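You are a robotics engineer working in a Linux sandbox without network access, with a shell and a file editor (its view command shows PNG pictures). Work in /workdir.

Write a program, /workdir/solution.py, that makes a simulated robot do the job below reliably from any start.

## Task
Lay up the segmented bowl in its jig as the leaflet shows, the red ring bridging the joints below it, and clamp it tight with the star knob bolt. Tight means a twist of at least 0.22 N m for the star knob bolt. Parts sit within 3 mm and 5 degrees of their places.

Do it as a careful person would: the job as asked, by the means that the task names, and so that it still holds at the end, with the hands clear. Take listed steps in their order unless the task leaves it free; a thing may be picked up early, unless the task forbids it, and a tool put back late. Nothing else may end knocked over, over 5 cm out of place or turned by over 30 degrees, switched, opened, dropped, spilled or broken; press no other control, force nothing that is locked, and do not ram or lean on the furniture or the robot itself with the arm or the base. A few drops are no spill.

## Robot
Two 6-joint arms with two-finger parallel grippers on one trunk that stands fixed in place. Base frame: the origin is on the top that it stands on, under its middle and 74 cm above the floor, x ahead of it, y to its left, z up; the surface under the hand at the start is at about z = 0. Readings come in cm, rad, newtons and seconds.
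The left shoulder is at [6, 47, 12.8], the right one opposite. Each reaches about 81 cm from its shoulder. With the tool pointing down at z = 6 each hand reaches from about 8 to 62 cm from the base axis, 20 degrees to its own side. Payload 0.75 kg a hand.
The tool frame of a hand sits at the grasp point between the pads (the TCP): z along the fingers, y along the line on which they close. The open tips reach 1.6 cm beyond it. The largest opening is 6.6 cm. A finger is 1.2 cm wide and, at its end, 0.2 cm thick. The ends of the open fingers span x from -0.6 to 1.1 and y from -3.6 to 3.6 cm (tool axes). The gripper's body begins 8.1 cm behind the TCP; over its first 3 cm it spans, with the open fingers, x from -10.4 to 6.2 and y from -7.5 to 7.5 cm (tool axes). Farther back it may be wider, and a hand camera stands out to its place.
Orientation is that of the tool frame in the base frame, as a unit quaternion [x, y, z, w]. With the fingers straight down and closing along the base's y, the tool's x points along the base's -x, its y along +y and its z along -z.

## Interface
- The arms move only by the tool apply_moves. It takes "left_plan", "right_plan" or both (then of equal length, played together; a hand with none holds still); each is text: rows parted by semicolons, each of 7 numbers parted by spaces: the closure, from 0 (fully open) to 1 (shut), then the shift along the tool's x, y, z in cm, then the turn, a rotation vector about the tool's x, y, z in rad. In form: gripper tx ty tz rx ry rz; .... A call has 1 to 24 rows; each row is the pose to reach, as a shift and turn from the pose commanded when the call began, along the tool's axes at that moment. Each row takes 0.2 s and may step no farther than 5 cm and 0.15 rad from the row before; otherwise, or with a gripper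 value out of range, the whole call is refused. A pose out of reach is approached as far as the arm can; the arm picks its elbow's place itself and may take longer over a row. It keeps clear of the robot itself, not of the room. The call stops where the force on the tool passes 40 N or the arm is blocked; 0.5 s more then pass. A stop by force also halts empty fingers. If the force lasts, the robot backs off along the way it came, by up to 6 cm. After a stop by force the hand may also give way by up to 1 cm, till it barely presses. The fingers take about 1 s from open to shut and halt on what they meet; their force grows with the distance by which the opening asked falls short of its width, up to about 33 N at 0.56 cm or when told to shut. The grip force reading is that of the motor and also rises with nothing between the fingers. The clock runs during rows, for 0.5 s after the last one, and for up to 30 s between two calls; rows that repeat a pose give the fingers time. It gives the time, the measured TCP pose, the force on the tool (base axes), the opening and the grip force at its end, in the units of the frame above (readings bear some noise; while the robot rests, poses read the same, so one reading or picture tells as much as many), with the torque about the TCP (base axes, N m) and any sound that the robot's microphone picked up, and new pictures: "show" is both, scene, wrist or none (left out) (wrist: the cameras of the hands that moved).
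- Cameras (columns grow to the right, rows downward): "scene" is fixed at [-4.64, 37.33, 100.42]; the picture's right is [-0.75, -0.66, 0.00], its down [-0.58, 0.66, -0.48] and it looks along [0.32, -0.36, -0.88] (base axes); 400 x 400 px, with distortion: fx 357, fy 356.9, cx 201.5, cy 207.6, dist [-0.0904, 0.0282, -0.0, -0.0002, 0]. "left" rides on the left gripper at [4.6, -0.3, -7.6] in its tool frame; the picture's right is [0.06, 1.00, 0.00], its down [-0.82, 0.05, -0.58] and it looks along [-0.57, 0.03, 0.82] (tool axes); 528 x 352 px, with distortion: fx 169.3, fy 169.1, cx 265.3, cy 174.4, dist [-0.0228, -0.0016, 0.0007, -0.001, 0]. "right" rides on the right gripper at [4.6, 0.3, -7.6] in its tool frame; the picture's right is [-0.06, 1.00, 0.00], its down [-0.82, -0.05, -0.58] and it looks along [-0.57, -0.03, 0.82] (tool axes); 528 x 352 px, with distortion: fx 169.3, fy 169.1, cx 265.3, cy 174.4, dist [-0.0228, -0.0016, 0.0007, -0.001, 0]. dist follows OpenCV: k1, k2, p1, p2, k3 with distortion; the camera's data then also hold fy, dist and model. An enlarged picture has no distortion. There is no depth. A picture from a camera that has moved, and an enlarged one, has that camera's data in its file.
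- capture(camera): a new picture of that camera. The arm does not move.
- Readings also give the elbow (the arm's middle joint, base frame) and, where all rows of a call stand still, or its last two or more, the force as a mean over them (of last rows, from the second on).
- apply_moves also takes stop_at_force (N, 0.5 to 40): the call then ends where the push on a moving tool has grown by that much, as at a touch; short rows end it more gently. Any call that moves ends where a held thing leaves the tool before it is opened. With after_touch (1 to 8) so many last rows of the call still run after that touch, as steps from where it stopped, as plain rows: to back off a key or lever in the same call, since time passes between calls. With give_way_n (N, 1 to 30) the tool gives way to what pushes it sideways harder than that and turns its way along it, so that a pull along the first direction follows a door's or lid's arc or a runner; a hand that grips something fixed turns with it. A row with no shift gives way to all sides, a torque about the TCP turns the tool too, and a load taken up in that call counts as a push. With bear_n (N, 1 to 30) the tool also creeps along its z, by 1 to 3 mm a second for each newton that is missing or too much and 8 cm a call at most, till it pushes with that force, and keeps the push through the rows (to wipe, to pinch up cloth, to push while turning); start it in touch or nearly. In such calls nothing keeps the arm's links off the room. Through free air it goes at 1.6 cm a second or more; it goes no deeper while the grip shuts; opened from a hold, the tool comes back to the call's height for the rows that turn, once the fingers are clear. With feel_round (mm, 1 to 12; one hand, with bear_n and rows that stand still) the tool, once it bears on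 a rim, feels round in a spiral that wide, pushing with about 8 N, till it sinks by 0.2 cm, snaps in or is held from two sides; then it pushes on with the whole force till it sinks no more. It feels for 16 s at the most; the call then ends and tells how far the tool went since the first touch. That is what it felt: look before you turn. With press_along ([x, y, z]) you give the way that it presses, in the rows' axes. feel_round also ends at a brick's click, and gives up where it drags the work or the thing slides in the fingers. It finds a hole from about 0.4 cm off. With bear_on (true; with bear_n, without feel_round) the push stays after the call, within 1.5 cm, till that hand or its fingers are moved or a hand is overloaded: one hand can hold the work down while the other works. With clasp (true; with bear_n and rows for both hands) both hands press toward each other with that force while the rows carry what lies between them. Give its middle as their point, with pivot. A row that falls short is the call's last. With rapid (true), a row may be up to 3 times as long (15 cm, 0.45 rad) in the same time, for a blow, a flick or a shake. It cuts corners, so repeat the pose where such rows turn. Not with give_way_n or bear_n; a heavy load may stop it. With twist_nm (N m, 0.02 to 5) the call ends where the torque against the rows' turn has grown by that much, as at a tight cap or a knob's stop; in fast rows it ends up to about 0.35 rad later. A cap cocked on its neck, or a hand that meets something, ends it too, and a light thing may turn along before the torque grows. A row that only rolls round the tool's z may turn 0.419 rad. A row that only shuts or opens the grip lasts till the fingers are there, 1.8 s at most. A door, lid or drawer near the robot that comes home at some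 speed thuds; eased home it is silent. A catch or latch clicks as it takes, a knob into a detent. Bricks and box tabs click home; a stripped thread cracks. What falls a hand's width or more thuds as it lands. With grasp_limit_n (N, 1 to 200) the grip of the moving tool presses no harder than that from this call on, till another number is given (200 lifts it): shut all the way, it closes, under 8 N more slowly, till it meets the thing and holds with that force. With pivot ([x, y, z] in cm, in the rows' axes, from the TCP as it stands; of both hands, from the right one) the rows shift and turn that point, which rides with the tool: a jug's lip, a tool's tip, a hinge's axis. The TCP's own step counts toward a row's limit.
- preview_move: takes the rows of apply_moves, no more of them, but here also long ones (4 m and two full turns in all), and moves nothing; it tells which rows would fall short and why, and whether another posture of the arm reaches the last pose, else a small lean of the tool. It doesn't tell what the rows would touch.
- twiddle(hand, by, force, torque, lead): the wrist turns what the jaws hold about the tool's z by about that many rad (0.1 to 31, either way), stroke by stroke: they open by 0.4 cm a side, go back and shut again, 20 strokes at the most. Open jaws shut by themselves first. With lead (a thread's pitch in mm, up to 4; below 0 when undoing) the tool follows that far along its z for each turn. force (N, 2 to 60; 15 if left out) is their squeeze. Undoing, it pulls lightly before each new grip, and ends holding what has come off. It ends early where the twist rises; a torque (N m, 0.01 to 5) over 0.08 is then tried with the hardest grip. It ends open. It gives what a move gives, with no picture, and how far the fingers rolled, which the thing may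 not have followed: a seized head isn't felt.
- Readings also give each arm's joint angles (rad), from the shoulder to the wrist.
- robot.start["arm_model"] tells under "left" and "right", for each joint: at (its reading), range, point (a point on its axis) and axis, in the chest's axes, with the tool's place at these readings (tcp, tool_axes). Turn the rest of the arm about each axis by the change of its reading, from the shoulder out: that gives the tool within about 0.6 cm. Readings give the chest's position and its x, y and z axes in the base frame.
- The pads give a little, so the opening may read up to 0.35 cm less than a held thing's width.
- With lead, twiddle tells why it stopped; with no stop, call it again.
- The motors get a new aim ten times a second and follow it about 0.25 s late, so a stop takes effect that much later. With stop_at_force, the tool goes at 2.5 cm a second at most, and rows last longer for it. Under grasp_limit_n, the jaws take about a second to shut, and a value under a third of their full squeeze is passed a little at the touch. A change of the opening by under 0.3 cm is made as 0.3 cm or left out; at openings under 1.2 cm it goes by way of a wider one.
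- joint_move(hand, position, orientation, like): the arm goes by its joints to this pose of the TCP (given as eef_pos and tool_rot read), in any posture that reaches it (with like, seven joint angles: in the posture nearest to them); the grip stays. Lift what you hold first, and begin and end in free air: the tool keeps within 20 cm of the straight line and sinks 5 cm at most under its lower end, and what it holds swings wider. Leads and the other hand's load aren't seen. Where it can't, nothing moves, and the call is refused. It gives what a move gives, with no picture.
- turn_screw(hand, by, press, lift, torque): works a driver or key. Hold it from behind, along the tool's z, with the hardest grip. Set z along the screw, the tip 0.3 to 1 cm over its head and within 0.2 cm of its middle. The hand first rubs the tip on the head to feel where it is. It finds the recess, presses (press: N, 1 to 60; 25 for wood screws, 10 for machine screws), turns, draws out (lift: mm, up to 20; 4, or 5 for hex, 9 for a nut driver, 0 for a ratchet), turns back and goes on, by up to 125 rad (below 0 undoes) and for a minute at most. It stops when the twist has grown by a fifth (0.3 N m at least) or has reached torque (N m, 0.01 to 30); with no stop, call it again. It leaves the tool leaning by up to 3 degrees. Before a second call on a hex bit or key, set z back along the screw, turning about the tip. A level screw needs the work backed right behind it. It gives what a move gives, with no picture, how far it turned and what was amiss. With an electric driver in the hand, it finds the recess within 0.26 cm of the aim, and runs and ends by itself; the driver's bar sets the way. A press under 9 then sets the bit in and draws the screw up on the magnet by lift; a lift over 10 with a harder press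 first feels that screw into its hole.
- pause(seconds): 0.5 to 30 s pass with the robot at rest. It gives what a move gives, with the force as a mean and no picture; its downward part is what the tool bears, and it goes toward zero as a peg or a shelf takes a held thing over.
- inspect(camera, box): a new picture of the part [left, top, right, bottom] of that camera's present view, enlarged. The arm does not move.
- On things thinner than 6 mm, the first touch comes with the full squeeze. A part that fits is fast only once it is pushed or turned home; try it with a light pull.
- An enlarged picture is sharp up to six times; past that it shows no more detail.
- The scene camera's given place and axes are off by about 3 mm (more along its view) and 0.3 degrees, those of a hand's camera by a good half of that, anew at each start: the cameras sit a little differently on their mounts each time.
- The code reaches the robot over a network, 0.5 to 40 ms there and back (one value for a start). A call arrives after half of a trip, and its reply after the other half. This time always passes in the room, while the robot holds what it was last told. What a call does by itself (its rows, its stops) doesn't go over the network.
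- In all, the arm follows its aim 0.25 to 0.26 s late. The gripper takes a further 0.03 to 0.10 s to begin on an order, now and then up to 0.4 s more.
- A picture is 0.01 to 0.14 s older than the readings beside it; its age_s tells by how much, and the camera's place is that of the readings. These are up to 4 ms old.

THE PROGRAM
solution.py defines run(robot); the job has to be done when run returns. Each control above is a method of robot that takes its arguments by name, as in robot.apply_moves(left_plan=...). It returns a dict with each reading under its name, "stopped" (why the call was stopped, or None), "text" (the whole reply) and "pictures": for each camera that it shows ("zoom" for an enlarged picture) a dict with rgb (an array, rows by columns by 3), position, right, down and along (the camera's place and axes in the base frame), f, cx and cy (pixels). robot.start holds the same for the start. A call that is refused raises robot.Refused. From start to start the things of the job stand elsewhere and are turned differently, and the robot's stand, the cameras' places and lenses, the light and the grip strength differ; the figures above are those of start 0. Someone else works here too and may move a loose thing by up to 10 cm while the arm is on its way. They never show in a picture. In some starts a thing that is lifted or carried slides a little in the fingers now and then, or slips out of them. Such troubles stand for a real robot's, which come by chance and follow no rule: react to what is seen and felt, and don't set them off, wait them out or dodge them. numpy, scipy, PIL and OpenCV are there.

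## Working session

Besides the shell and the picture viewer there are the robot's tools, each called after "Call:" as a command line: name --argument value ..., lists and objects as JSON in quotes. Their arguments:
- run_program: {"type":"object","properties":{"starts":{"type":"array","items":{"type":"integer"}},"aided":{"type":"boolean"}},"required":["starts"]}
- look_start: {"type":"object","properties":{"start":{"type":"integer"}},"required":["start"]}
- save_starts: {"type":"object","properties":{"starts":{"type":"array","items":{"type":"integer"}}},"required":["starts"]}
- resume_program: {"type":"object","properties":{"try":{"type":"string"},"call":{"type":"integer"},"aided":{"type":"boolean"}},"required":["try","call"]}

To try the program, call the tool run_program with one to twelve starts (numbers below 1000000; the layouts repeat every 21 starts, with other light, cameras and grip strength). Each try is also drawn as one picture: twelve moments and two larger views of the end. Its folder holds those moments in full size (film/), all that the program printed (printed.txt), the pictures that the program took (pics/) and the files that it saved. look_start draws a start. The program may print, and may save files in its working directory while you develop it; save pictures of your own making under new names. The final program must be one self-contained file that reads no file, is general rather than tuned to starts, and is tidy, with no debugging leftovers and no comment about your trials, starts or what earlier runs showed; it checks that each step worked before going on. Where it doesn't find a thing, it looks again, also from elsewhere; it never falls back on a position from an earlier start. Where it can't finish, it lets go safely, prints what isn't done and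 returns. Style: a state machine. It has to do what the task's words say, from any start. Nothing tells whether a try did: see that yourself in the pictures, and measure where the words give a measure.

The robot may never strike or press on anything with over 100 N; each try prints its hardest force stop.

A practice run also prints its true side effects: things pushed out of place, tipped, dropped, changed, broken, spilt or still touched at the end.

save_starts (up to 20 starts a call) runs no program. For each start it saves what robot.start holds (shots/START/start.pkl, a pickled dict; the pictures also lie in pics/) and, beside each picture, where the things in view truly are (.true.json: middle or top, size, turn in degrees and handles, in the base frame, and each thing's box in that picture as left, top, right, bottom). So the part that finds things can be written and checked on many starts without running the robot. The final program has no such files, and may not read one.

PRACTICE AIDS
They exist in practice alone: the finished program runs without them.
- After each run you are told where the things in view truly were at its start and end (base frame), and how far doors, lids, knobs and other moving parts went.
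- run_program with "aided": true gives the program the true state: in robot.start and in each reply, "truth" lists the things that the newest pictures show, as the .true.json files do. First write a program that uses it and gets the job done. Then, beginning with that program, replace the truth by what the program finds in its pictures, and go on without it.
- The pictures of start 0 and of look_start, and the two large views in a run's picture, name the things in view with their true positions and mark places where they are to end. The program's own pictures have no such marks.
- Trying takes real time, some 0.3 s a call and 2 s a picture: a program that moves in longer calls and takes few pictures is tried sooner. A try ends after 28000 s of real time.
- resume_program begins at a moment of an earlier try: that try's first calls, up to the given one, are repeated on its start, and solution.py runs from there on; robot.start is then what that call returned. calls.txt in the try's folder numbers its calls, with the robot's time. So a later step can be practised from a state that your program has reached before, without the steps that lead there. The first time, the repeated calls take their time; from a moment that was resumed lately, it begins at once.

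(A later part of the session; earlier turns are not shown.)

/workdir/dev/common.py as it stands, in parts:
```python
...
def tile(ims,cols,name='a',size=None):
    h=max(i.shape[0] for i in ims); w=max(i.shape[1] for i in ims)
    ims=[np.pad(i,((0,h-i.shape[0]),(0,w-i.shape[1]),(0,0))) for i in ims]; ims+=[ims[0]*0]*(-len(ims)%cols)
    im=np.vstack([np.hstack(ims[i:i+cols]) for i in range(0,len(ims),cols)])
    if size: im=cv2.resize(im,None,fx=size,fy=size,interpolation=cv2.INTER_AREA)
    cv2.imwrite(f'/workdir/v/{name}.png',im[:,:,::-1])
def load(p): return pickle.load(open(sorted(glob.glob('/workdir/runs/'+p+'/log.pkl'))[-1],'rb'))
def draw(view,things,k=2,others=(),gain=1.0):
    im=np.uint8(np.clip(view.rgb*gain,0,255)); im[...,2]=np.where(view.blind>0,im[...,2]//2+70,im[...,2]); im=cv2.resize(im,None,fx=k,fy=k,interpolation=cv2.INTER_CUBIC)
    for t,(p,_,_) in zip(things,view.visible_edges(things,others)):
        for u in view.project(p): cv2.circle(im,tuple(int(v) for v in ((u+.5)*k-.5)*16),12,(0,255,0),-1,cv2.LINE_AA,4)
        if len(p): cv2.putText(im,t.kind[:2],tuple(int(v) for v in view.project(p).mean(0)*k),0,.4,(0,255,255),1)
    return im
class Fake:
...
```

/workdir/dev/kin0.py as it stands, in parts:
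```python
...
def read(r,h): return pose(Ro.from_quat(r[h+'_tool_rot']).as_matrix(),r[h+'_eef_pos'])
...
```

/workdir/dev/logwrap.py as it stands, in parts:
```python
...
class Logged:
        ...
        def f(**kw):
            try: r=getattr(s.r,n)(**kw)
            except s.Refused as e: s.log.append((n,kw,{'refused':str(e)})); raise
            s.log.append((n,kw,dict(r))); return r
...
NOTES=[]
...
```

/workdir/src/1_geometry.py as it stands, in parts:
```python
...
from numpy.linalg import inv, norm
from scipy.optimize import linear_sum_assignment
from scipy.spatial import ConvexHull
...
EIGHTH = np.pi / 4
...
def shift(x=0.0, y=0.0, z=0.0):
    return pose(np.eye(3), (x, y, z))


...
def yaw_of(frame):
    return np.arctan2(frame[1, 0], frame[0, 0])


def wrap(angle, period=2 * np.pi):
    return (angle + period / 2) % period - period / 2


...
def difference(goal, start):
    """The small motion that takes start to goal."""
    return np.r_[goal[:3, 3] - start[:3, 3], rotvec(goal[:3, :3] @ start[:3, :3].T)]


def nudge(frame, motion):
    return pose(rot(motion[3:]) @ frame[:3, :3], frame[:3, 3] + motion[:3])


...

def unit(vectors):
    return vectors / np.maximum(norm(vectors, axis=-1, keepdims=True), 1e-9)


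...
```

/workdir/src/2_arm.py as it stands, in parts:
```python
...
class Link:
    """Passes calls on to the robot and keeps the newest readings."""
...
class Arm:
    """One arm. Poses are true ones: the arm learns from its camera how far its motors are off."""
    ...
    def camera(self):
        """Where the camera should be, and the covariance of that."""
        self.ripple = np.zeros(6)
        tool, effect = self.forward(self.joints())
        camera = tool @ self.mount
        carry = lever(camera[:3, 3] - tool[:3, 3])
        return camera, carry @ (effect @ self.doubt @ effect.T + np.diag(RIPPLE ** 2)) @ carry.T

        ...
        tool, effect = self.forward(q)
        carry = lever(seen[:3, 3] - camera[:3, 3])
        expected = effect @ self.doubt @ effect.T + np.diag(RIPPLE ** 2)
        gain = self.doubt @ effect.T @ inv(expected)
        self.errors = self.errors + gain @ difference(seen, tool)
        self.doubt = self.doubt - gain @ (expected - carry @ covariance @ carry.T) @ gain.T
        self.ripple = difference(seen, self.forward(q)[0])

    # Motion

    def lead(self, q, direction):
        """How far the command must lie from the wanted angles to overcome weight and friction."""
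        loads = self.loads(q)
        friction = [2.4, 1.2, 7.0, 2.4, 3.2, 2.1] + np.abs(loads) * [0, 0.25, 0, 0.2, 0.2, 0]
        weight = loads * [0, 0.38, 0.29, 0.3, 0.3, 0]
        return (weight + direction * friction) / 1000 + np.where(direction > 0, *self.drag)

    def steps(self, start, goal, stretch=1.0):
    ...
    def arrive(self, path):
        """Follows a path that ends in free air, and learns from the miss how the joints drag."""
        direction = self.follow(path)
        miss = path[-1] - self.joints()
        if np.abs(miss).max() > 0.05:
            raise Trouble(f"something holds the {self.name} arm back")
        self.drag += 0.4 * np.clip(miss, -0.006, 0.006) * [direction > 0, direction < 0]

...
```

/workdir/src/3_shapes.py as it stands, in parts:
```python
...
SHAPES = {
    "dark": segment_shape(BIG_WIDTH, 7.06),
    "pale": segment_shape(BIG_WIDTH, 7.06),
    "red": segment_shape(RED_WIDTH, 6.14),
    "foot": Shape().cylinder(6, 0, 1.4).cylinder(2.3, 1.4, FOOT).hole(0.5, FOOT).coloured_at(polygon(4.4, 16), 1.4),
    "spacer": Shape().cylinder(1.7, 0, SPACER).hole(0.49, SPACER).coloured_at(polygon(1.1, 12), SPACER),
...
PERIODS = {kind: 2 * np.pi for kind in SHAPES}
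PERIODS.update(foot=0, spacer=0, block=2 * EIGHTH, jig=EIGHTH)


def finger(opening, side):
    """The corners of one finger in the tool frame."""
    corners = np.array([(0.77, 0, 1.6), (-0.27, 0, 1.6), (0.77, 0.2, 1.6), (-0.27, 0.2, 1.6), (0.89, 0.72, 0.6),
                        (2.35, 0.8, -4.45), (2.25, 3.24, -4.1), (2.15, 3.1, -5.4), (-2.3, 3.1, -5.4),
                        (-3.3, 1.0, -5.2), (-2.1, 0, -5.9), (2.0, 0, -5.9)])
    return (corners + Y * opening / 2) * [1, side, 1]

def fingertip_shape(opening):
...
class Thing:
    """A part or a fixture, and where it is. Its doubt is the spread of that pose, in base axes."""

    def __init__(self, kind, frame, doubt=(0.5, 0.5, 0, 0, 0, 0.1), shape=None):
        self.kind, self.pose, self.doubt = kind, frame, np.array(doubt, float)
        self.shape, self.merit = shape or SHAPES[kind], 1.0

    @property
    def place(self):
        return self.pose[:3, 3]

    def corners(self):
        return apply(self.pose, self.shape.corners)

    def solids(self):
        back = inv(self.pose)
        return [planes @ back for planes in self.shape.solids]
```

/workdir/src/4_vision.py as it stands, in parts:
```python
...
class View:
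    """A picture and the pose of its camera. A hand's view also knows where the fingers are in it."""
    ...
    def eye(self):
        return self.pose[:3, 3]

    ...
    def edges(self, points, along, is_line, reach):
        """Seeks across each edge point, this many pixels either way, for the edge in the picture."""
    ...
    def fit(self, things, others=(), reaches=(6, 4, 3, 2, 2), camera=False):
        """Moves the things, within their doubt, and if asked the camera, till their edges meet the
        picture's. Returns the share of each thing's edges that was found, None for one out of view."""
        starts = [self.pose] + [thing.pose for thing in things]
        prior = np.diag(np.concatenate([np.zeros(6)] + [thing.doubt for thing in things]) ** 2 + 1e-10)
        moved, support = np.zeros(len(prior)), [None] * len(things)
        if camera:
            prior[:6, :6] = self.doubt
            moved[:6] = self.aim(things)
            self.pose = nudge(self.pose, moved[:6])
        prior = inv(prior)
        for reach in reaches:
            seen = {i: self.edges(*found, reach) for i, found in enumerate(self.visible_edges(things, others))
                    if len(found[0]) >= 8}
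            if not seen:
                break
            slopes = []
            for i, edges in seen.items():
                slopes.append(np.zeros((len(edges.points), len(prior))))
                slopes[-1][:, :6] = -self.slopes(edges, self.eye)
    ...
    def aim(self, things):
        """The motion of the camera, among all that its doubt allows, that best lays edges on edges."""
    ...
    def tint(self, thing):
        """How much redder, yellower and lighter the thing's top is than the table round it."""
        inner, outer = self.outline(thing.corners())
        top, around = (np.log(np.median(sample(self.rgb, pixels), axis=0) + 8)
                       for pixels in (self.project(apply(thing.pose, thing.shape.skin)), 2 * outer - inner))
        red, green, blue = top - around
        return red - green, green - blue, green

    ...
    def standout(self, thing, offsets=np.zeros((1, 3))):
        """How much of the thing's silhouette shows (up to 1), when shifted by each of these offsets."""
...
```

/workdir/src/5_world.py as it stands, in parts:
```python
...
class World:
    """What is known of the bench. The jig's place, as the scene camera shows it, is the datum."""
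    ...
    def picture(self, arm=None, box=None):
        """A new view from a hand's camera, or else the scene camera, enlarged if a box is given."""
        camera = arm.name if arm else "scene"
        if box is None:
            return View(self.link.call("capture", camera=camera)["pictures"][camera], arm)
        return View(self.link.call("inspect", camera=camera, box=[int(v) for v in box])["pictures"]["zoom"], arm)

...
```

```bash
cd /workdir && cat src/5_world.py src/6_planner.py
```

```text
# -------------------------------------------------------------------------------------------- world

TABLE_AHEAD, TABLE_BEHIND, TABLE_ASIDE, LEAFLET_AHEAD = 39.5, 38.0, 61.0, 20.5
ROBOT_FEET = [((0, 0), 5.0), ((6, 47), 10.5), ((6, -47), 10.5)]
LOOSE = (0.4, 0.4, 0, 0, 0, 0.08)
PROBE = Shape().cylinder(5, 0, 1.5).coloured_at(polygon(0.5, 8), 1.5)


def kinds_of(tint):
    """The kinds of thing that can have this tint."""
    redder, yellower, lighter = tint
    if redder > 0.4:
        return ["red"]
    kinds = ["dark", "foot"] if lighter < 0.58 and redder > 0.08 else []
    if lighter > 0.25 and redder + yellower > 0.2:
        kinds.append("block")
    if lighter > 0.58:
        kinds += ["pale", "spacer"] if redder + yellower < 0.25 else ["pale"]
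    return kinds


class World:
    """What is known of the bench. The jig's place, as the scene camera shows it, is the datum."""

    def __init__(self, link):
        self.link, self.things, self.jig, self.leaflet = link, [], None, None

    def all(self):
        return [self.jig, self.leaflet, *self.things]

    def of_kind(self, kind):
        return [thing for thing in self.things if thing.kind == kind]

    def missing(self):
        return WANTED - Counter(thing.kind for thing in self.things)

    def on_table(self, points, margin=0.0):
        """Which points lie over the open part of the table."""
        x, y, _ = np.moveaxis(points - self.jig.place, -1, 0)
        free = (x < TABLE_AHEAD - 1 - margin) & (x > margin - TABLE_BEHIND) & (abs(y) < TABLE_ASIDE - 1 - margin)
        x, y, _ = np.moveaxis(points - self.leaflet.place, -1, 0)
        free &= (x < -margin) | (abs(y) > 21 + margin)
        for centre, radius in ROBOT_FEET:
            free &= norm(points[..., :2] - centre, axis=-1) > radius + margin
        return free

    def picture(self, arm=None, box=None):
        """A new view from a hand's camera, or else the scene camera, enlarged if a box is given."""
        camera = arm.name if arm else "scene"
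        if box is None:
            return View(self.link.call("capture", camera=camera)["pictures"][camera], arm)
        return View(self.link.call("inspect", camera=camera, box=[int(v) for v in box])["pictures"]["zoom"], arm)

    def enlarge(self, view, centre, half):
        """A new, enlarged view of the square of table round this point, or None if it is out of view."""
        pixels = view.project(extrude(polygon(half * np.sqrt(2), 4, EIGHTH) + centre[:2], 0, 3))
        low, high = np.clip([pixels.min(axis=0), pixels.max(axis=0)], 0, view.size)
        return self.picture(view.arm, [*low, *high]) if (high - low).min() > 15 else None

    def find_jig(self):
        """Finds the jig, and the leaflet behind it, with the scene camera."""
        view = self.picture()
        ground = view.ground(np.dstack(np.meshgrid(*map(np.arange, view.size))), RIM)
        near = (abs(ground[..., 0] - 30) < 22) & (abs(ground[..., 1]) < 35)
        bright = np.uint8(near & (view.light > np.median(view.light[near]) + 0.6))
        merit, jig = max((view.match("jig", seed, 7) for seed in view.seeds(bright, RIM, 4)),
                         key=lambda found: found[0], default=(0, None))
        close = merit > 0.5 and self.enlarge(view, jig.place, 14)
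        if not close:
            return None
        _, jig = close.match("jig", jig.place, 1.5)
        if (close.fit([jig], reaches=(10, 6, 4, 3, 2))[0] or 0) < 0.4:
            return None
        self.jig = Thing("jig", level(*jig.place, wrap(yaw_of(jig.pose), EIGHTH)), np.zeros(6))
        self.leaflet = Thing("leaflet", self.jig.pose @ shift(LEAFLET_AHEAD), (1.5, 1.5, 0, 0, 0, 0.02))
        view.fit([self.leaflet], reaches=(8, 6, 4, 3))
        return view

    def scan(self, view):
        """Goes over the whole table in enlarged pieces of the scene camera's view."""
        for x, y in itertools.product((-17, 13), (-45, -15, 15, 45)):
            piece = self.enlarge(view, self.jig.place + [x, y, 0], 18)
            if piece:
                self.discover(piece)

    def look(self, arm, held=None, box=None):
        """Takes a hand's picture, and corrects both the arm and the places of the things by it."""
        view = self.picture(arm, box)
        things = [t for t in (self.jig, *self.things) if t is not held and view.scale(t.place) > 3.5]
        before = [thing.pose for thing in things]
        if held:
            held.pose = view.tool @ held.in_hand
        view.support = dict(zip(things, view.fit(things, [self.leaflet, *[held] * bool(held)], camera=True)))
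        for thing, old in zip(things, before):
            if (view.support[thing] or 0) < 0.45:
                thing.pose = old
        if max(filter(None, view.support.values()), default=0) > 0.55:
            arm.learn(view.pose, view.doubt)
        else:
            view.pose, view.doubt = arm.camera()
        return view

    def discover(self, view):
        """Adds the things that the view shows on the table, and that are not known or not as well."""
        pixels = np.dstack(np.meshgrid(*map(np.arange, view.size)))
        table = np.uint8(self.on_table(view.ground(pixels, 1.5)) & (view.blind == 0))
        for thing in self.all():
            if thing.merit > 0.85:
                view.paint(table, thing)
        if table.sum() < 2000:
            return
        warmer, lighter = (channel - background(channel, table) for channel in (view.warmth, view.light))
        patches = table & np.uint8((warmer > 0.25) | (lighter > 0.55))
        for seed in view.seeds(patches, 1.5, 1.5):
            kinds = kinds_of(view.tint(Thing("foot", level(*seed[:2], 0, 0), shape=PROBE)))
            self.admit(view, patches, [view.match(kind, seed, 5 if kind == "foot" else 2.5) for kind in kinds])
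        if not any(bolt.merit > 0.75 for bolt in self.of_kind("bolt")):
            patches = table & np.uint8(lighter < -0.2)
            for seed in itertools.islice(view.seeds(patches, 2, 1.0), 12):
                self.admit(view, patches, [view.match("bolt", seed, 1.25)])

    def admit(self, view, patches, matches):
        """Takes the best of these matches as a thing, if it is good and no better one lies there."""
        things = [thing for merit, thing in matches if merit > 0.5 and self.appraise(view, thing)]
        NOTES.extend((len(self.link.robot.log) - 1, t.merit, t.kind, t.pose, np.zeros(3) if t.kind == "bolt" else view.tint(t)) for m, t in matches if m > 0.5)
        best = max(things, key=lambda thing: thing.merit, default=None)
        if best:
            view.paint(patches, best)
            rivals = [t for t in self.things if overlap(t, best) or t.kind == best.kind and WANTED[t.kind] == 1]
            if all(rival.merit < best.merit for rival in rivals):
                self.things = [thing for thing in self.things if thing not in rivals] + [best]

    def appraise(self, view, thing):
        """Fits a thing on the table to the view, and tells whether it is really there."""
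        view.fit([thing], reaches=(4, 3, 2))
        thing.doubt, thing.merit = np.array(LOOSE), view.standout(thing)[0]
        if thing.kind == "bolt":
            return thing.merit > 0.55
        return thing.merit > 0.72 and thing.kind in kinds_of(view.tint(thing))


def background(channel, table):
    """The table's own value round each pixel."""
    weight = np.float32(table * (np.abs(channel - np.median(channel[table > 0])) < 0.45))
    total, count = (cv2.blur(cv2.blur(image, (61, 61)), (61, 61)) for image in (channel * weight, weight))
    return (total + 1e-3 * np.median(channel[table > 0])) / (count + 1e-3)


def overlap(thing, other):
    """Whether two things would take up the same room."""
    return any(outside(planes, a.corners().mean(axis=0)) < 1 for a, b in ((thing, other), (other, thing))
               for planes in b.solids())


# ------------------------------------------------------------------------------------------ planner

INWARD_LIMIT = 76.3 * DEG
PALM = np.array([(x, s * y) for x, y in ((6.2, 4), (3.5, 7.5), (-4, 7.5), (-10.4, 3.5)) for s in (-1, 1)])
BODY = np.vstack([extrude(PALM, -8.1, -12), extrude([(-12.5, -3), (-12.5, 3)], -11, -15),
                  extrude(polygon(4.5, 8), -12, -24)])
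KNUCKLES = extrude([(x, y) for x in (-2.5, 2.5) for y in (-7, 7)], -5.8, -8.1)


class Room:
    """The obstacles as points, to tell which postures and ways are clear."""

    hulls = {}

    def __init__(self, world, without=None):
        self.world = world
        face = [(12 * t + back, y, 29 * t) for t in np.linspace(0, 1, 14) for y in np.linspace(-21, 21, 18)
                for back in (np.linspace(0, 20 * (1 - t), 6) if abs(y) == 21 else [0])]
        columns = [(centre, radius, z) for centre, _ in ROBOT_FEET[1:]
                   for radius, z in ((10.5, 1), (8.5, 4), (8.5, 8), (8.5, 12), (8, 16))]
        columns += [((0, 0), 5 if z < 8 else 3.2, z) for z in range(1, 45, 3)]
        self.points = np.vstack([apply(world.leaflet.pose, face)]
                                + [extrude(polygon(r, int(r * 3)) + c, z, z)[:int(r * 3)] for c, r, z in columns]
                                + [apply(t.pose, np.vstack([t.shape.samples[::2, :3], t.shape.corners]))
                                   for t in (world.jig, *world.things) if t is not without])

    def hand(self, opening):
        key = round(opening, 1)
        if key not in self.hulls:
            pieces = [finger(key, -1), finger(key, 1), KNUCKLES, BODY]
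            self.hulls[key] = [(points, hull(points)) for points in pieces]
        return self.hulls[key]

    def gap(self, corners, planes, frame, points):
        """How far a convex piece in this pose stays from the points, the table and the walls, at least."""
        placed = apply(frame, corners)
        x, y, _ = (placed - self.world.jig.place).T
        gap = min(placed[:, 2].min(), TABLE_AHEAD - x.max(), TABLE_ASIDE + y.min(), TABLE_ASIDE + 10 - y.max(), 3.0)
        near = points[((points > placed.min(axis=0) - 3) & (points < placed.max(axis=0) + 3)).all(axis=1)]
        return min(gap, outside(planes @ inv(frame), near).min()) if len(near) else gap

    def clearance(self, tool, opening, held=None):
        """The gaps round the fingers, with what they hold, and round the rest of the hand."""
        points = self.points[norm(self.points[:, :2] - tool[:2, 3], axis=1) < 32]
        gaps = [self.gap(corners, planes, tool, points) for corners, planes in self.hand(opening)]
        load = [self.gap(held.shape.corners, planes, tool @ held.in_hand, points)
                for planes in held.shape.solids] if held else []
        return min(gaps[:2] + load), min(gaps[2:])

    def route(self, arm, goal, held=None):
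        """Joint angles along a clear way to the goal, raised and drawn in as far as need be."""
        start = arm.joints()
        count = len(arm.steps(start, goal)) + 1
        times = np.linspace(0, 1, max(count, 5))[1:]
        tool, jacobian, _ = arm.chain((start + goal) / 2)
        inward = unit(np.r_[(arm.shoulder - tool[:3, 3])[:2], 0])
        ends = [self.clearance(arm.forward(q)[0], arm.opening, held) for q in (start, goal)]
        needed = np.minimum(np.min(ends, axis=0) - 0.2, [1.5, 1.2])
        for lift, pull in ((0, 0), (3, 0), (3, 5), (7, 0), (7, 6), (5, 12), (13, 6), (13, 14), (7, -6), (20, 10)):
            bulge = np.linalg.solve(jacobian.T @ jacobian + np.eye(6), jacobian.T @ np.r_[lift * Z + pull * inward, 0, 0, 0])
            bulge[3:] = 0, -bulge[1] - bulge[2], 0
            path = start + np.outer(times, goal - start) + np.outer(np.sin(np.pi * times).clip(0) ** 0.7, bulge)
            if all(allowed(arm, q, 0) and (self.clearance(arm.forward(q)[0], arm.opening, held) >= needed).all()
                   for q in path[:-1]):
                return [*path[:-1], goal]
        raise Trouble(f"no clear way for the {arm.name} arm")

    def strain(self, arm, tool, opening, finger_gap=1.2):
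        """How awkward a pose is for the arm, or None if it is out of reach or not clear."""
        q = arm.solve(tool)
        if q is None or q[2] < 0.5 or q[4] < 0.45 or not allowed(arm, q - arm.errors[:6], 0.06):
            return None
        fingers, body = self.clearance(tool, opening)
        if fingers < finger_gap or body < 1.0:
            return None
        return (max(0.8 - q[2], 0) * 2 + max(0.9 - q[4], 0) * 2 + max(abs(q[5]) - 2.6, 0)
                + max(2.5 - body, 0) * 0.6 + max(0.3 - INWARD_LIMIT + q[0] * arm.side - 0.2, 0) * 4)

    def vantage(self, arm, point, distance, heading=None):
        """A pose from which the hand's camera sees this point well, facing this way if one is given."""
        bearing = np.arctan2(*(point - arm.shoulder)[1::-1])
        sight = arm.mount[:3, 3] + distance * unit(np.array([-0.17, 0, 1]))
        leans = [(0, 0)] + [axis * angle * DEG for axis in polygon(1, 8, bearing) for angle in (12, 24, 36)]
        found = []
        for yaw, lean in itertools.product(np.arange(-150, 151, 30) * DEG, leans):
            tool = turn([*lean, 0]) @ turn(Z * (bearing + yaw)) @ DOWN
            tool[:3, 3] = point - tool[:3, :3] @ sight
            strain = self.strain(arm, tool, arm.opening, 2.5)
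            if strain is not None:
                wanted = -arm.joints()[5] if heading is None else heading
                found.append((strain + 2 * norm(lean) + abs(yaw - wanted) * (0.3 if heading is None else 1), len(found), tool))
        if not found:
            raise Trouble(f"the {arm.name} camera cannot be brought to see the place")
        return min(found)[2]


def allowed(arm, q, margin):
    """Whether these motor angles are within the joints' ranges and keep the arm off the trunk."""
    low, high = arm.limits.T
    return (q > low + margin).all() and (q < high - margin).all() and q[0] * arm.side < INWARD_LIMIT - margin / 4
```

```bash
cd /workdir && cat dev/common.py dev/sim.py dev/logwrap.py dev/e8.py dev/t22.py dev/t21.py; ls runs/011_start2 runs/011_start2/film | head -60; cat runs/011_start2/printed.txt | head -40; nproc; free -g
```

```text
import glob,pickle,json,sys,time
for f in sorted(glob.glob('/workdir/src/*.py')): exec(compile(open(f).read(),f,'exec'))
np.set_printoptions(precision=2,suppress=True,linewidth=200)
def tile(ims,cols,name='a',size=None):
    h=max(i.shape[0] for i in ims); w=max(i.shape[1] for i in ims)
    ims=[np.pad(i,((0,h-i.shape[0]),(0,w-i.shape[1]),(0,0))) for i in ims]; ims+=[ims[0]*0]*(-len(ims)%cols)
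    im=np.vstack([np.hstack(ims[i:i+cols]) for i in range(0,len(ims),cols)])
    if size: im=cv2.resize(im,None,fx=size,fy=size,interpolation=cv2.INTER_AREA)
    cv2.imwrite(f'/workdir/v/{name}.png',im[:,:,::-1])
def load(p): return pickle.load(open(sorted(glob.glob('/workdir/runs/'+p+'/log.pkl'))[-1],'rb'))
def draw(view,things,k=2,others=(),gain=1.0):
    im=np.uint8(np.clip(view.rgb*gain,0,255)); im[...,2]=np.where(view.blind>0,im[...,2]//2+70,im[...,2]); im=cv2.resize(im,None,fx=k,fy=k,interpolation=cv2.INTER_CUBIC)
    for t,(p,_,_) in zip(things,view.visible_edges(things,others)):
        for u in view.project(p): cv2.circle(im,tuple(int(v) for v in ((u+.5)*k-.5)*16),12,(0,255,0),-1,cv2.LINE_AA,4)
        if len(p): cv2.putText(im,t.kind[:2],tuple(int(v) for v in view.project(p).mean(0)*k),0,.4,(0,255,255),1)
    return im
class Fake:
    Refused=KeyError
    def __init__(s,L): s.start=L[0][2]
def truth(s):
    out=[]
    for c in('scene','left','right'):
        for t in json.load(open(f'/workdir/shots/{s%21}/pics/000_{c}.true.json'))['things']:
            k='foot' if 'foot' in t['name'] else t['name'].split()[0]
            if k in SHAPES and not any(norm(o.place[:2]-t['centre'][:2])<1 for o in out): out.append(Thing(k,level(*t['centre'][:2],0,t['yaw']*DEG)@RESTS[k]))
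    return out
# kinematic stand-in that only returns start pictures: catches plain bugs before a real run
from common import *
class Sim:
    Refused=KeyError
    def __init__(s,n):
        s.start=pickle.load(open(f'/workdir/shots/{n}/start.pkl','rb')); s.r=dict(s.start); l=Link(s); s.a={h:Arm(l,h) for h in('left','right')}; s.cmd={h:a.chain(a.joints())[0] for h,a in s.a.items()}; s.log=[]; s.rows=0
    def put(s,h,T):
        a=s.a[h]; q=a.solve(T); q0=a.joints() if not hasattr(a,'q') else a.q; lo=q-a.lead(q,np.ones(6)); hi=q-a.lead(q,-np.ones(6)); a.q=q=np.clip(q0,lo,hi); s.cmd[h]=T; T=a.chain(q)[0]
        s.r[h+'_eef_pos']=T[:3,3]; s.r[h+'_tool_rot']=Rotation.from_matrix(T[:3,:3]).as_quat(); s.r[h+'_joint angles']=np.insert(q*a.signs,2,0)
    def apply_moves(s,**k):
        for h in s.a:
            if h+'_plan' in k:
                C=s.cmd[h]; rows=k[h+'_plan'].split(';'); assert len(rows)<=24; s.rows+=len(rows)
                for r in rows:
                    v=np.array(r.split(),float); T=C@pose(rot(v[4:]),v[1:4]); d=difference(T,s.cmd[h]); assert norm(d[:3])<5 and norm(d[3:])<.15,d; s.put(h,T); s.r[h+'_grip_width']=6.6*(1-v[0])
        return dict(s.r,pictures={})
    def joint_move(s,hand,position,orientation,like): s.put(hand,pose(Rotation.from_quat(orientation).as_matrix(),position)); return dict(s.r)
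    def capture(s,camera): return {'pictures':s.start['pictures']}
    def inspect(s,camera,box): return {'pictures':{'zoom':s.start['pictures'][camera]}}

import pickle, time, traceback
class Logged:
    def __init__(s,r): s.r=r; s.start=r.start; s.Refused=r.Refused; s.log=[('start',{},dict(r.start))]
    def __getattr__(s,n):
        def f(**kw):
            try: r=getattr(s.r,n)(**kw)
            except s.Refused as e: s.log.append((n,kw,{'refused':str(e)})); raise
            s.log.append((n,kw,dict(r))); return r
        return f
_run=run
NOTES=[]
def run(robot):
    global ROBOT
    ROBOT=L=Logged(robot)
    try: _run(L)
    except Exception: print(traceback.format_exc()[-900:])
    finally: pickle.dump(L.log,open('log.pkl','wb')); pickle.dump(NOTES,open('notes.pkl','wb'))
def run(robot):
    link=Link(robot); A=[Arm(link,h) for h in('left','right')]; W=World(link)
    def park(a): return level(22,-41*a.side,24,0)@DOWN
    for a in A: a.fall_in_step(); a.arrive([a.inverse(park(a))])
    v=W.find_jig(); W.scan(v); print(W.jig.place.round(1),W.leaflet.place.round(1),dict(W.missing()))
    def go(a,T): a.arrive(Room(W).route(a,a.inverse(T)))
    for a in A:
        a.opening=4.8
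        for d,h in((30,0),(24,-90*a.side),(17,60*a.side)):
            go(a,Room(W).vantage(a,W.jig.place+Z*FLOOR,d,h*DEG)); v=W.look(a)
        W.picture(a,[180,95,350,205])
        for x,y in((-18,26),(2,34),(20,36)):
            go(a,Room(W).vantage(a,W.jig.place+[x,-y*a.side,0],32,0)); v=W.look(a); W.discover(v)
        go(a,park(a))
    print(dict(W.missing()))
from common import *
import common
def survey(s,run='011',verbose=True):
    L=load(f'{run}_start{s}'); R=Fake(L); link=Link(R); A={h:Arm(link,h) for h in('left','right')}; W=World(link); N=common.NOTES=[]
    it=iter([r for n,k,r in L if n in('capture','inspect')][:2]); link.call=lambda n,**k: next(it)
    v0=W.find_jig(); views={}; t0=time.time(); after=None
    for i,(n,k,r) in enumerate(L[1:],1):
        R.log=L[:i+1]
        if 'left_eef_pos' in r: link.readings=r
        if n not in('capture','inspect'): continue
        link.call=lambda n,**k: r; h=k['camera']
        if h=='scene':
            if n=='capture': continue
            v=View(r['pictures']['zoom'])
        elif n=='inspect': continue
        else:
            if after is None: after=(dict(W.missing()),round(time.time()-t0,1))
            v=W.look(A[h])
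        W.discover(v); views[i]=v
    tr=truth(s); bad=[]
    for t in W.things:
        o=min(tr,key=lambda o:norm(o.place[:2]-t.place[:2]))
        if t.kind in SEGMENTS and (o.kind!=t.kind or norm(o.place-t.place)>2.2 or abs(wrap(yaw_of(o.pose)-yaw_of(t.pose)))>.1): bad.append((t.kind,t.place[:2].round(),round(float(t.merit),2)))
    print(s,after,dict(W.missing()),len(W.things),'bad',bad,'low',[(t.kind,round(float(t.merit),2)) for t in W.things if t.merit<.85])
    return W,N,views
if __name__=='__main__':
  ims=[]
  for s in(2,3,4,6,8,12):
    W,N,V=survey(s)
    print('   bolt',[(i,round(float(m),2),*T[:2,3].round().astype(int).tolist()) for i,m,k,T,c in N if k=='bolt'])
    for kk in('block','foot','spacer'):
        o=W.of_kind(kk); C=np.array([[m,*c] for i,m,k,T,c in N if k==kk and o and norm(T[:3,3]-o[0].place)<1.5]); print('  ',kk,len(C),(C.min(0),C.max(0)) if len(C) else '',[round(float(m),2) for i,m,k,T,c in N if k==kk and m>.65 and (not o or norm(T[:3,3]-o[0].place)>1.5)])
from common import *
# walks a survey log: calibration convergence + colour features at true places
F=[]
for s in(2,3,4,6,8,12):
    L=load(f'011_start{s}'); link=Link(Fake(L)); A={h:Arm(link,h) for h in('left','right')}; W=World(link)
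    it=iter([r for n,k,r in L if n in('capture','inspect')][:2]); link.call=lambda n,**k: next(it)
    v0=W.find_jig(); tr=truth(s); first=True
    for i,(n,k,r) in enumerate(L[1:],1):
        if 'left_eef_pos' in r: link.readings=r
        if n not in('capture','inspect'): continue
        link.call=lambda n,**k: r; h=k['camera']
        if h=='scene':
            if n=='capture': continue
            v=View(r['pictures']['zoom'])
        elif n=='inspect':
            a=A[h]; v=View(r['pictures']['zoom'],a); v.blind[:]=0; t=Thing('tips',v.tool,(.25,.25,.3,.002,.002,.002),fingertip_shape(v.opening)); sup=v.fit([t],reaches=(20,14,9,6,4,3,2))
            print('   tips',h,round(sup[0],2),difference(inv(v.tool)@t.pose,np.eye(4))*[10,10,10,57,57,57],v.opening); continue
        else:
            a=A[h]; p,_=a.camera(); v=W.look(a); d=difference(v.pose,p)
            if s in(3,8): print(s,h,round(v.support.get(W.jig) or 0,2),len([x for x in v.support.values() if x and x>.5]),d*[10,10,10,57,57,57])
        for t in tr:
            if not v.shows(t.corners()).all() or v.scale(t.place)<3.5: continue
            m,c=v.match(t.kind,t.place,1.5)
            if m<.6: continue
            v.fit([c],reaches=(4,3,2)); m=v.standout(c)[0]; col=v.colour(c)
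            if col is None or m<.7: continue
            o=v.outline(c); ring=np.median(sample(v.rgb,o[1]+(o[1]-o[0])*1.0),axis=0); l=np.log(col+8)-np.log(ring+8)
            F.append((t.kind,h[0],m,l[0]-l[1],l[1]-l[2],l[1],col[1],np.log((col[0]+8)/(col[1]+8))))
            if h=='scene' and m>.85 and all(norm(o.place-c.place)>3 for o in W.things): W.things.append(c); c.doubt=np.array(LOOSE)
    print(s,W.jig.place,W.leaflet.place-W.jig.place,[a.errors[:6]/DEG for a in A.values()])
for k in('dark','pale','red','foot'):
    X_=np.array([f[2:] for f in F if f[0]==k]); print(k,len(X_)); print(np.percentile(X_,[0,3,50,97,100],axis=0).T.round(2).tolist())
runs/011_start2:
calls.txt
film
film.png
log.pkl
notes.pkl
pics
printed.txt
solution.py

runs/011_start2/film:
00_0s.png
01_8s.png
02_8s.png
03_16s.png
04_25s.png
05_31s.png
06_38s.png
07_46s.png
08_51s.png
09_60s.png
10_67s.png
11_67s.png
[30.9 -6.5 -0. ] [51.4 -6.5 -0. ] {'pale': 4, 'spacer': 1, 'bolt': 1}
{'pale': 4, 'bolt': 1}
2
               total        used        free      shared  buff/cache   available
Mem:               3           0           3           0           0           3
Swap:              0           0           0
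```

View /workdir/start0/pics/000_scene.png

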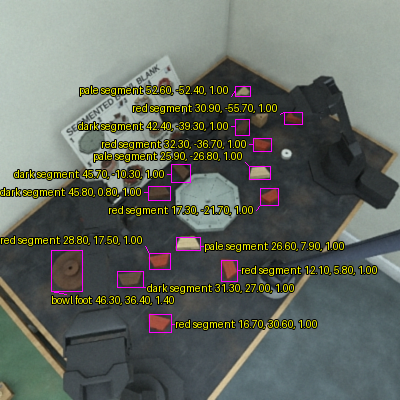

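```bash
cd /workdir && ls v/ && ls runs/003_start0/pics | head -30 && ls runs/004_start0/pics | head -30; cat runs/011_start2/calls.txt | head -20
```

```text
a.png
b.png
r0.png
s0.png
scenes.png
000_left.json
000_left.png
000_right.json
000_right.png
000_scene.json
000_scene.png
001_zoom.json
001_zoom.png
002_zoom.json
002_zoom.png
003_zoom.json
003_zoom.png
004_zoom.json
004_zoom.png
005_zoom.json
005_zoom.png
006_zoom.json
006_zoom.png
007_zoom.json
007_zoom.png
008_zoom.json
008_zoom.png
000_left.json
000_left.png
000_right.json
000_right.png
000_scene.json
000_scene.png
001_zoom.json
001_zoom.png
002_zoom.json
002_zoom.png
003_zoom.json
003_zoom.png
004_zoom.json
004_zoom.png
006_right.json
006_right.png
1 0.8 s joint_move
2 3.9 s apply_moves
3 4.7 s joint_move
4 8.0 s apply_moves
5 8.0 s capture
6 8.2 s inspect
7 8.2 s inspect
8 9.0 s inspect
9 9.7 s inspect
10 10.2 s inspect
11 10.4 s inspect
12 10.9 s inspect
13 11.3 s inspect
14 11.5 s inspect
15 15.5 s apply_moves
16 15.5 s capture
17 19.4 s apply_moves
18 19.4 s capture
19 24.9 s apply_moves
20 24.9 s capture
```

View /workdir/runs/011_start2/film.png

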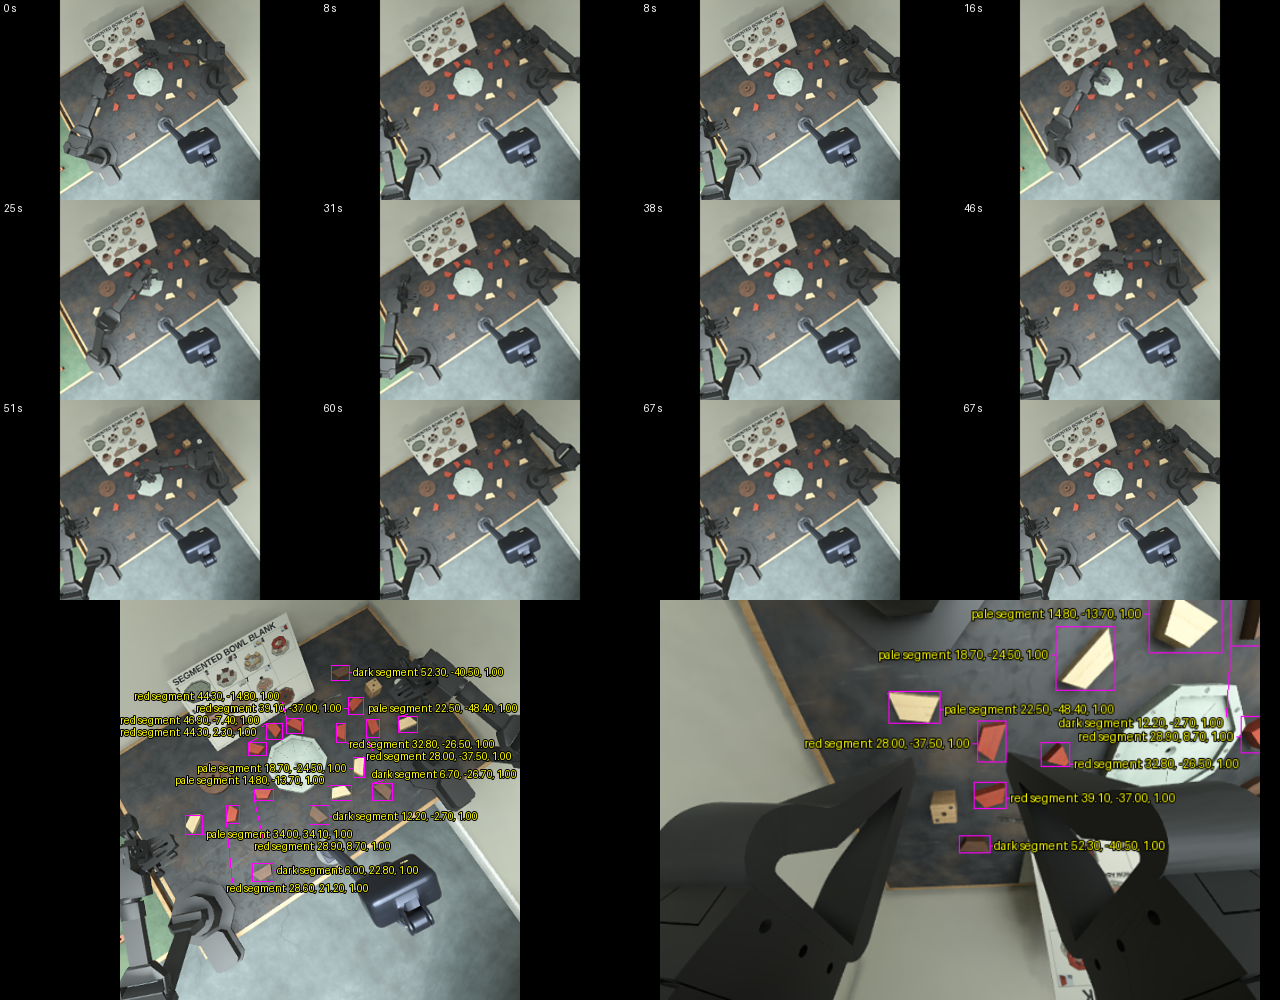

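```bash
cd /workdir && df -h . | tail -1 && du -sh runs && python - <<'EOF'
import re
def sub(path, a, b):
    s=open(path).read(); assert s.count(a)==1,(path,a,s.count(a)); open(path,'w').write(s.replace(a,b))
# shapes: doubt axes, slot bookkeeping
sub('src/3_shapes.py','''    """A part or a fixture, and where it is. Its doubt is the spread of that pose, in base axes."""

    def __init__(self, kind, frame, doubt=(0.5, 0.5, 0, 0, 0, 0.1), shape=None):
        self.kind, self.pose, self.doubt = kind, frame, np.array(doubt, float)
        self.shape, self.merit = shape or SHAPES[kind], 1.0
''','''    """A part or a fixture, where it is, and how surely it was recognised (its merit)."""

    def __init__(self, kind, frame, doubt=LOOSE, shape=None):
        self.kind, self.pose, self.doubt = kind, frame, doubt
        self.shape, self.merit = shape or SHAPES[kind], 1.0
        self.slot, self.in_hand = None, None
''')
sub('src/3_shapes.py','''PERIODS.update(foot=0, spacer=0, block=2 * EIGHTH, jig=EIGHTH)
''','''PERIODS.update(foot=0, spacer=0, block=2 * EIGHTH, jig=EIGHTH)

# Doubts about a thing's pose: a fixed one, one flat on the table, one that was just set down, and
# (in the tool's axes) one between the pads.
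FIXED = spread(0, 0, 0, 0, 0, 0)
LOOSE = spread(0.4, 0.4, 0, 0, 0, 0.08)
SET_DOWN = spread(0.3, 0.3, 0.05, 0.015, 0.015, 0.05)
GRIPPED = spread(0.4, 0.15, 0.3, 0.025, 0.08, 0.025)
''')
sub('src/1_geometry.py','''def unit(vectors):''','''def spread(*deviations):
    """The covariance of a small motion."""
    return np.diag(np.square(deviations) + 1e-10)


def unit(vectors):''')
sub('src/1_geometry.py','from scipy.optimize','from scipy.linalg import block_diag\nfrom scipy.optimize')
sub('src/4_vision.py','''        prior = np.diag(np.concatenate([np.zeros(6)] + [thing.doubt for thing in things]) ** 2 + 1e-10)
        moved, support = np.zeros(len(prior)), [None] * len(things)
        if camera:
            prior[:6, :6] = self.doubt
            moved[:6] = self.aim(things)
            self.pose = nudge(self.pose, moved[:6])
        prior = inv(prior)
''','''        prior = inv(block_diag(self.doubt if camera else FIXED, *(thing.doubt for thing in things)))
        moved, support = np.zeros(len(prior)), [None] * len(things)
        if camera:
            moved[:6] = self.aim(things)
            self.pose = nudge(self.pose, moved[:6])
''')
sub('src/2_arm.py','''        self.drag += 0.4 * np.clip''','''        self.drag += 0.3 * np.clip''')
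sub('src/2_arm.py','''    # Motion
''','''    def remount(self, mount):
        """Takes a better seat of the camera on the hand, and leaves the camera where it is."""
        self.errors[-6:] += difference(self.mount @ inv(mount), np.eye(4))
        self.mount = mount

    # Motion
''')
sub('src/5_world.py','LOOSE = (0.4, 0.4, 0, 0, 0, 0.08)\n','FINGER_BOX = (180, 95, 350, 235)\n')
sub('src/5_world.py','''wrap(yaw_of(jig.pose), EIGHTH)), np.zeros(6))''','''wrap(yaw_of(jig.pose), EIGHTH)), FIXED)''')
sub('src/5_world.py','''(1.5, 1.5, 0, 0, 0, 0.02))''','''spread(1.5, 1.5, 0, 0, 0, 0.02))''')
sub('src/5_world.py','''        NOTES.extend((len(self.link.robot.log) - 1, t.merit, t.kind, t.pose, np.zeros(3) if t.kind == "bolt" else view.tint(t)) for m, t in matches if m > 0.5)
''','')
sub('src/5_world.py','''        thing.doubt, thing.merit = np.array(LOOSE), view.standout(thing)[0]
''','''        thing.merit = view.standout(thing)[0]
''')
sub('src/5_world.py','''    def discover(self, view):''','''    def sight_fingers(self, arm):
        """Corrects the camera's seat on the hand by where it sees the fingertips. Tells if it did."""
        view = self.picture(arm, FINGER_BOX)
        tips = Thing("fingertips", view.tool, FIXED, fingertip_shape(view.opening))
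        view.blind[:], view.doubt = 0, spread(0.2, 0.2, 0.2, 0.002, 0.002, 0.002)
        found = (view.fit([tips], camera=True)[0] or 0) > 0.7
        if found:
            arm.remount(inv(tips.pose) @ view.pose)
        return found

    def discover(self, view):''')
EOF
cat > dev/t23.py <<'EOF'
from common import *
ims=[]
for s in(2,3,4,6,8,12):
    L=load(f'011_start{s}'); link=Link(Fake(L)); A={h:Arm(link,h) for h in('left','right')}; W=World(link)
    for i,(n,k,r) in enumerate(L[1:],1):
        if 'left_eef_pos' in r: link.readings=r
        if n=='inspect' and k['camera']!='scene':
            a=A[k['camera']]; v=View(r['pictures']['zoom'],a); t=Thing('t',v.tool,FIXED,fingertip_shape(v.opening)); v.blind[:]=0; v.doubt=spread(.2,.2,.2,.002,.002,.002)
            sup=v.fit([t],camera=True); print(s,a.name,round(sup[0],2),difference(inv(t.pose)@v.pose,a.mount)*[10,10,10,57,57,57],v.opening); ims.append(draw(v,[t],1))
tile(ims,4,size=.6)
EOF
cd dev && python t23.py
```

```text
/dev/vda        252G  1.7G   80G   3% /
276M	runs
2 left 0.96 [-0.34  0.88 -1.96 -0.   -0.   -0.01] 4.8
2 right 1.0 [-1.58  0.55  0.08  0.02 -0.01 -0.04] 4.8
3 left 0.25 [-0.41  0.62 -0.16 -0.   -0.   -0.  ] 4.81
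3 right 0.57 [-2.76  0.03 -0.86 -0.   -0.02  0.  ] 4.81
4 left 0.99 [-0.69 -0.98 -0.8   0.01 -0.   -0.02] 4.8
4 right 0.54 [-1.17  1.47  0.84 -0.01 -0.   -0.  ] 4.8
6 left 1.0 [-0.08  0.33 -2.56  0.   -0.   -0.02] 4.79
6 right 0.92 [-1.13 -0.98 -0.71 -0.   -0.01  0.02] 4.79
8 left 0.92 [-3.72  0.41  1.37  0.02 -0.01 -0.03] 4.81
8 right 1.0 [ 0.61  0.44 -2.02 -0.01 -0.    0.01] 4.81
12 left 1.0 [ 0.56  0.18 -1.65 -0.02  0.    0.02] 4.81
12 right 0.79 [ 0.24  1.45 -1.05 -0.01  0.   -0.  ] 4.81
```

View /workdir/v/a.png

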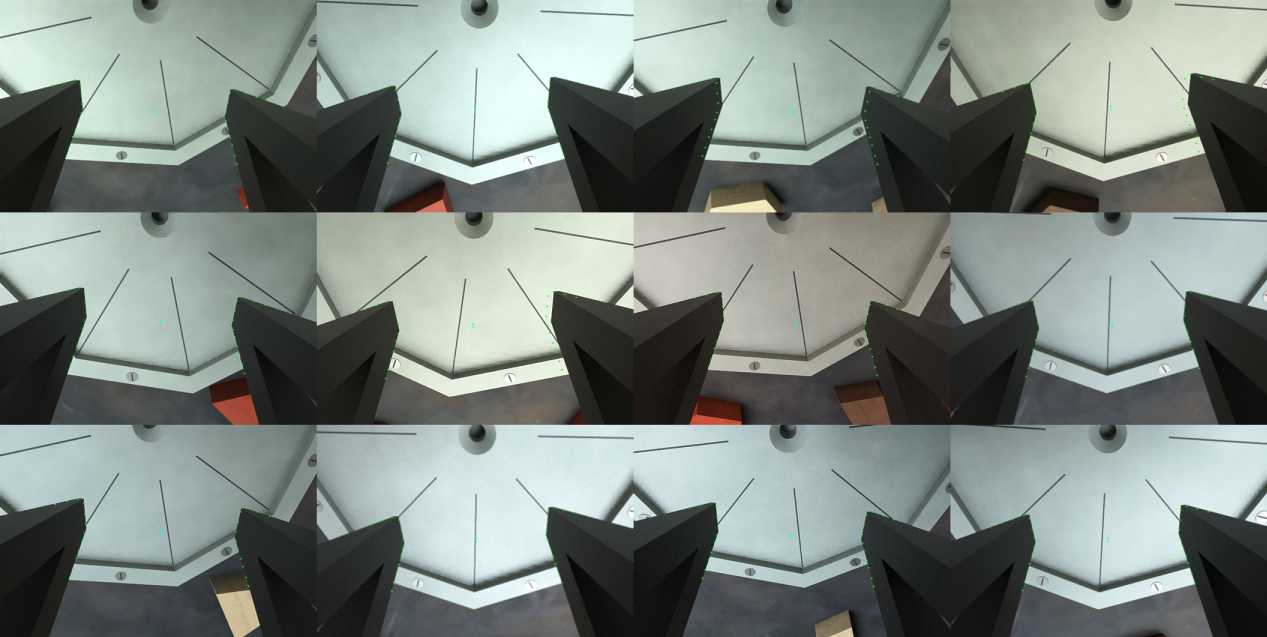

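```bash
cd /workdir/dev && sed -i 's/spread(.2,.2,.2,.002,.002,.002)/spread(.25,.2,.35,.002,.002,.002)/; s/v.fit(\[t\],camera=True)/v.fit([t],reaches=(16,12,8,5,3,2),camera=True)/' t23.py && python t23.py
```

```text
2 left 0.96 [-0.34  0.88 -1.99 -0.   -0.   -0.01] 4.8
2 right 1.0 [-1.58  0.56  0.09  0.02 -0.01 -0.03] 4.8
3 left 1.0 [ 1.28  0.45 -5.29 -0.    0.   -0.01] 4.81
3 right 0.48 [-1.87  0.47 -1.98  0.01 -0.01 -0.01] 4.81
4 left 1.0 [-0.7  -0.99 -0.81  0.01  0.   -0.02] 4.8
4 right 1.0 [-2.56  0.63  4.01 -0.   -0.    0.01] 4.8
6 left 1.0 [-0.08  0.34 -2.61  0.    0.   -0.02] 4.79
6 right 0.88 [-1.13 -0.98 -0.72 -0.   -0.01  0.02] 4.79
8 left 0.88 [-3.72  0.4   1.39  0.01 -0.01 -0.03] 4.81
8 right 1.0 [ 0.61  0.44 -2.07 -0.01  0.    0.01] 4.81
12 left 1.0 [ 0.56  0.19 -1.69 -0.02  0.    0.02] 4.81
12 right 0.88 [ 0.16  1.48 -1.57 -0.02 -0.    0.02] 4.81
```

```bash
cd /workdir && cat > dev/ed.py <<'EOF'
def sub(path, a, b):
    path='/workdir/src/'+[f for f in __import__('os').listdir('/workdir/src') if f.startswith(str(path))][0]
    s=open(path).read(); assert s.count(a)==1,(path,a,s.count(a)); open(path,'w').write(s.replace(a,b))
EOF
cd dev && python - <<'EOF'
from ed import sub
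sub(4,'''    def aim(self, things):''','''    def best_fit(self, thing, starts, others=(), reaches=(6, 4, 3, 2, 2)):
        """Fits the thing from one start after another, till one fits well. Returns its share of edges."""
        best = (0, thing.pose)
        for thing.pose in starts:
            best = max(best, (self.fit([thing], others, reaches)[0] or 0, thing.pose), key=lambda found: found[0])
            if best[0] > 0.85:
                break
        support, thing.pose = best
        return support

    def aim(self, things):''')
sub(5,'''        tips = Thing("fingertips", view.tool, FIXED, fingertip_shape(view.opening))
        view.blind[:], view.doubt = 0, spread(0.2, 0.2, 0.2, 0.002, 0.002, 0.002)
        found = (view.fit([tips], camera=True)[0] or 0) > 0.7
''','''        view.blind[:] = 0
        tips = Thing("fingertips", view.tool, spread(0.3, 0.3, 0.3, 0.002, 0.002, 0.002), fingertip_shape(view.opening))
        starts = [view.tool @ shift(*offset) for offset in itertools.product((0, -0.25, 0.25), repeat=3)]
        found = view.best_fit(tips, starts, reaches=(16, 12, 8, 5, 3, 2)) > 0.75
''')
EOF
cat > t23.py <<'EOF'
from common import *
for s in(2,3,4,6,8,12):
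    L=load(f'011_start{s}'); link=Link(Fake(L)); A={h:Arm(link,h) for h in('left','right')}; W=World(link)
    for i,(n,k,r) in enumerate(L[1:],1):
        if 'left_eef_pos' in r: link.readings=r
        if n=='inspect' and k['camera']!='scene':
            a=A[k['camera']]; link.call=lambda n,**k:r; m=a.mount; c=a.camera()[0]; t=time.time(); ok=W.sight_fingers(a); print(s,a.name,ok,difference(a.mount,m)*[10,10,10,57,57,57],abs(difference(a.camera()[0],c)).max().round(4),round(time.time()-t,2))
EOF
python t23.py
```

```text
2 left True [-0.35  0.89 -1.99  0.    0.   -0.01] 0.0 0.01
2 right True [-1.59  0.56  0.08  0.03  0.   -0.03] 0.0 0.01
3 left True [ 1.29  0.45 -5.31 -0.    0.   -0.01] 0.0 0.02
3 right True [-4.3  -0.85  2.27 -0.01  0.    0.02] 0.0 0.1
4 left True [-0.7  -0.99 -0.81  0.01  0.   -0.02] 0.0 0.01
4 right True [-2.57  0.63  4.02 -0.    0.    0.01] 0.0 0.02
6 left True [-0.09  0.34 -2.6   0.    0.   -0.02] 0.0 0.01
6 right True [-1.15 -0.99 -0.72 -0.01 -0.    0.01] 0.0 0.01
8 left True [-3.83  0.42  1.13  0.02  0.   -0.03] 0.0 0.1
8 right True [ 0.61  0.44 -2.06 -0.01  0.    0.01] 0.0 0.01
12 left True [ 0.56  0.19 -1.69 -0.02  0.    0.02] 0.0 0.01
12 right True [ 0.17  1.49 -1.66 -0.01 -0.    0.02] 0.0 0.02
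```

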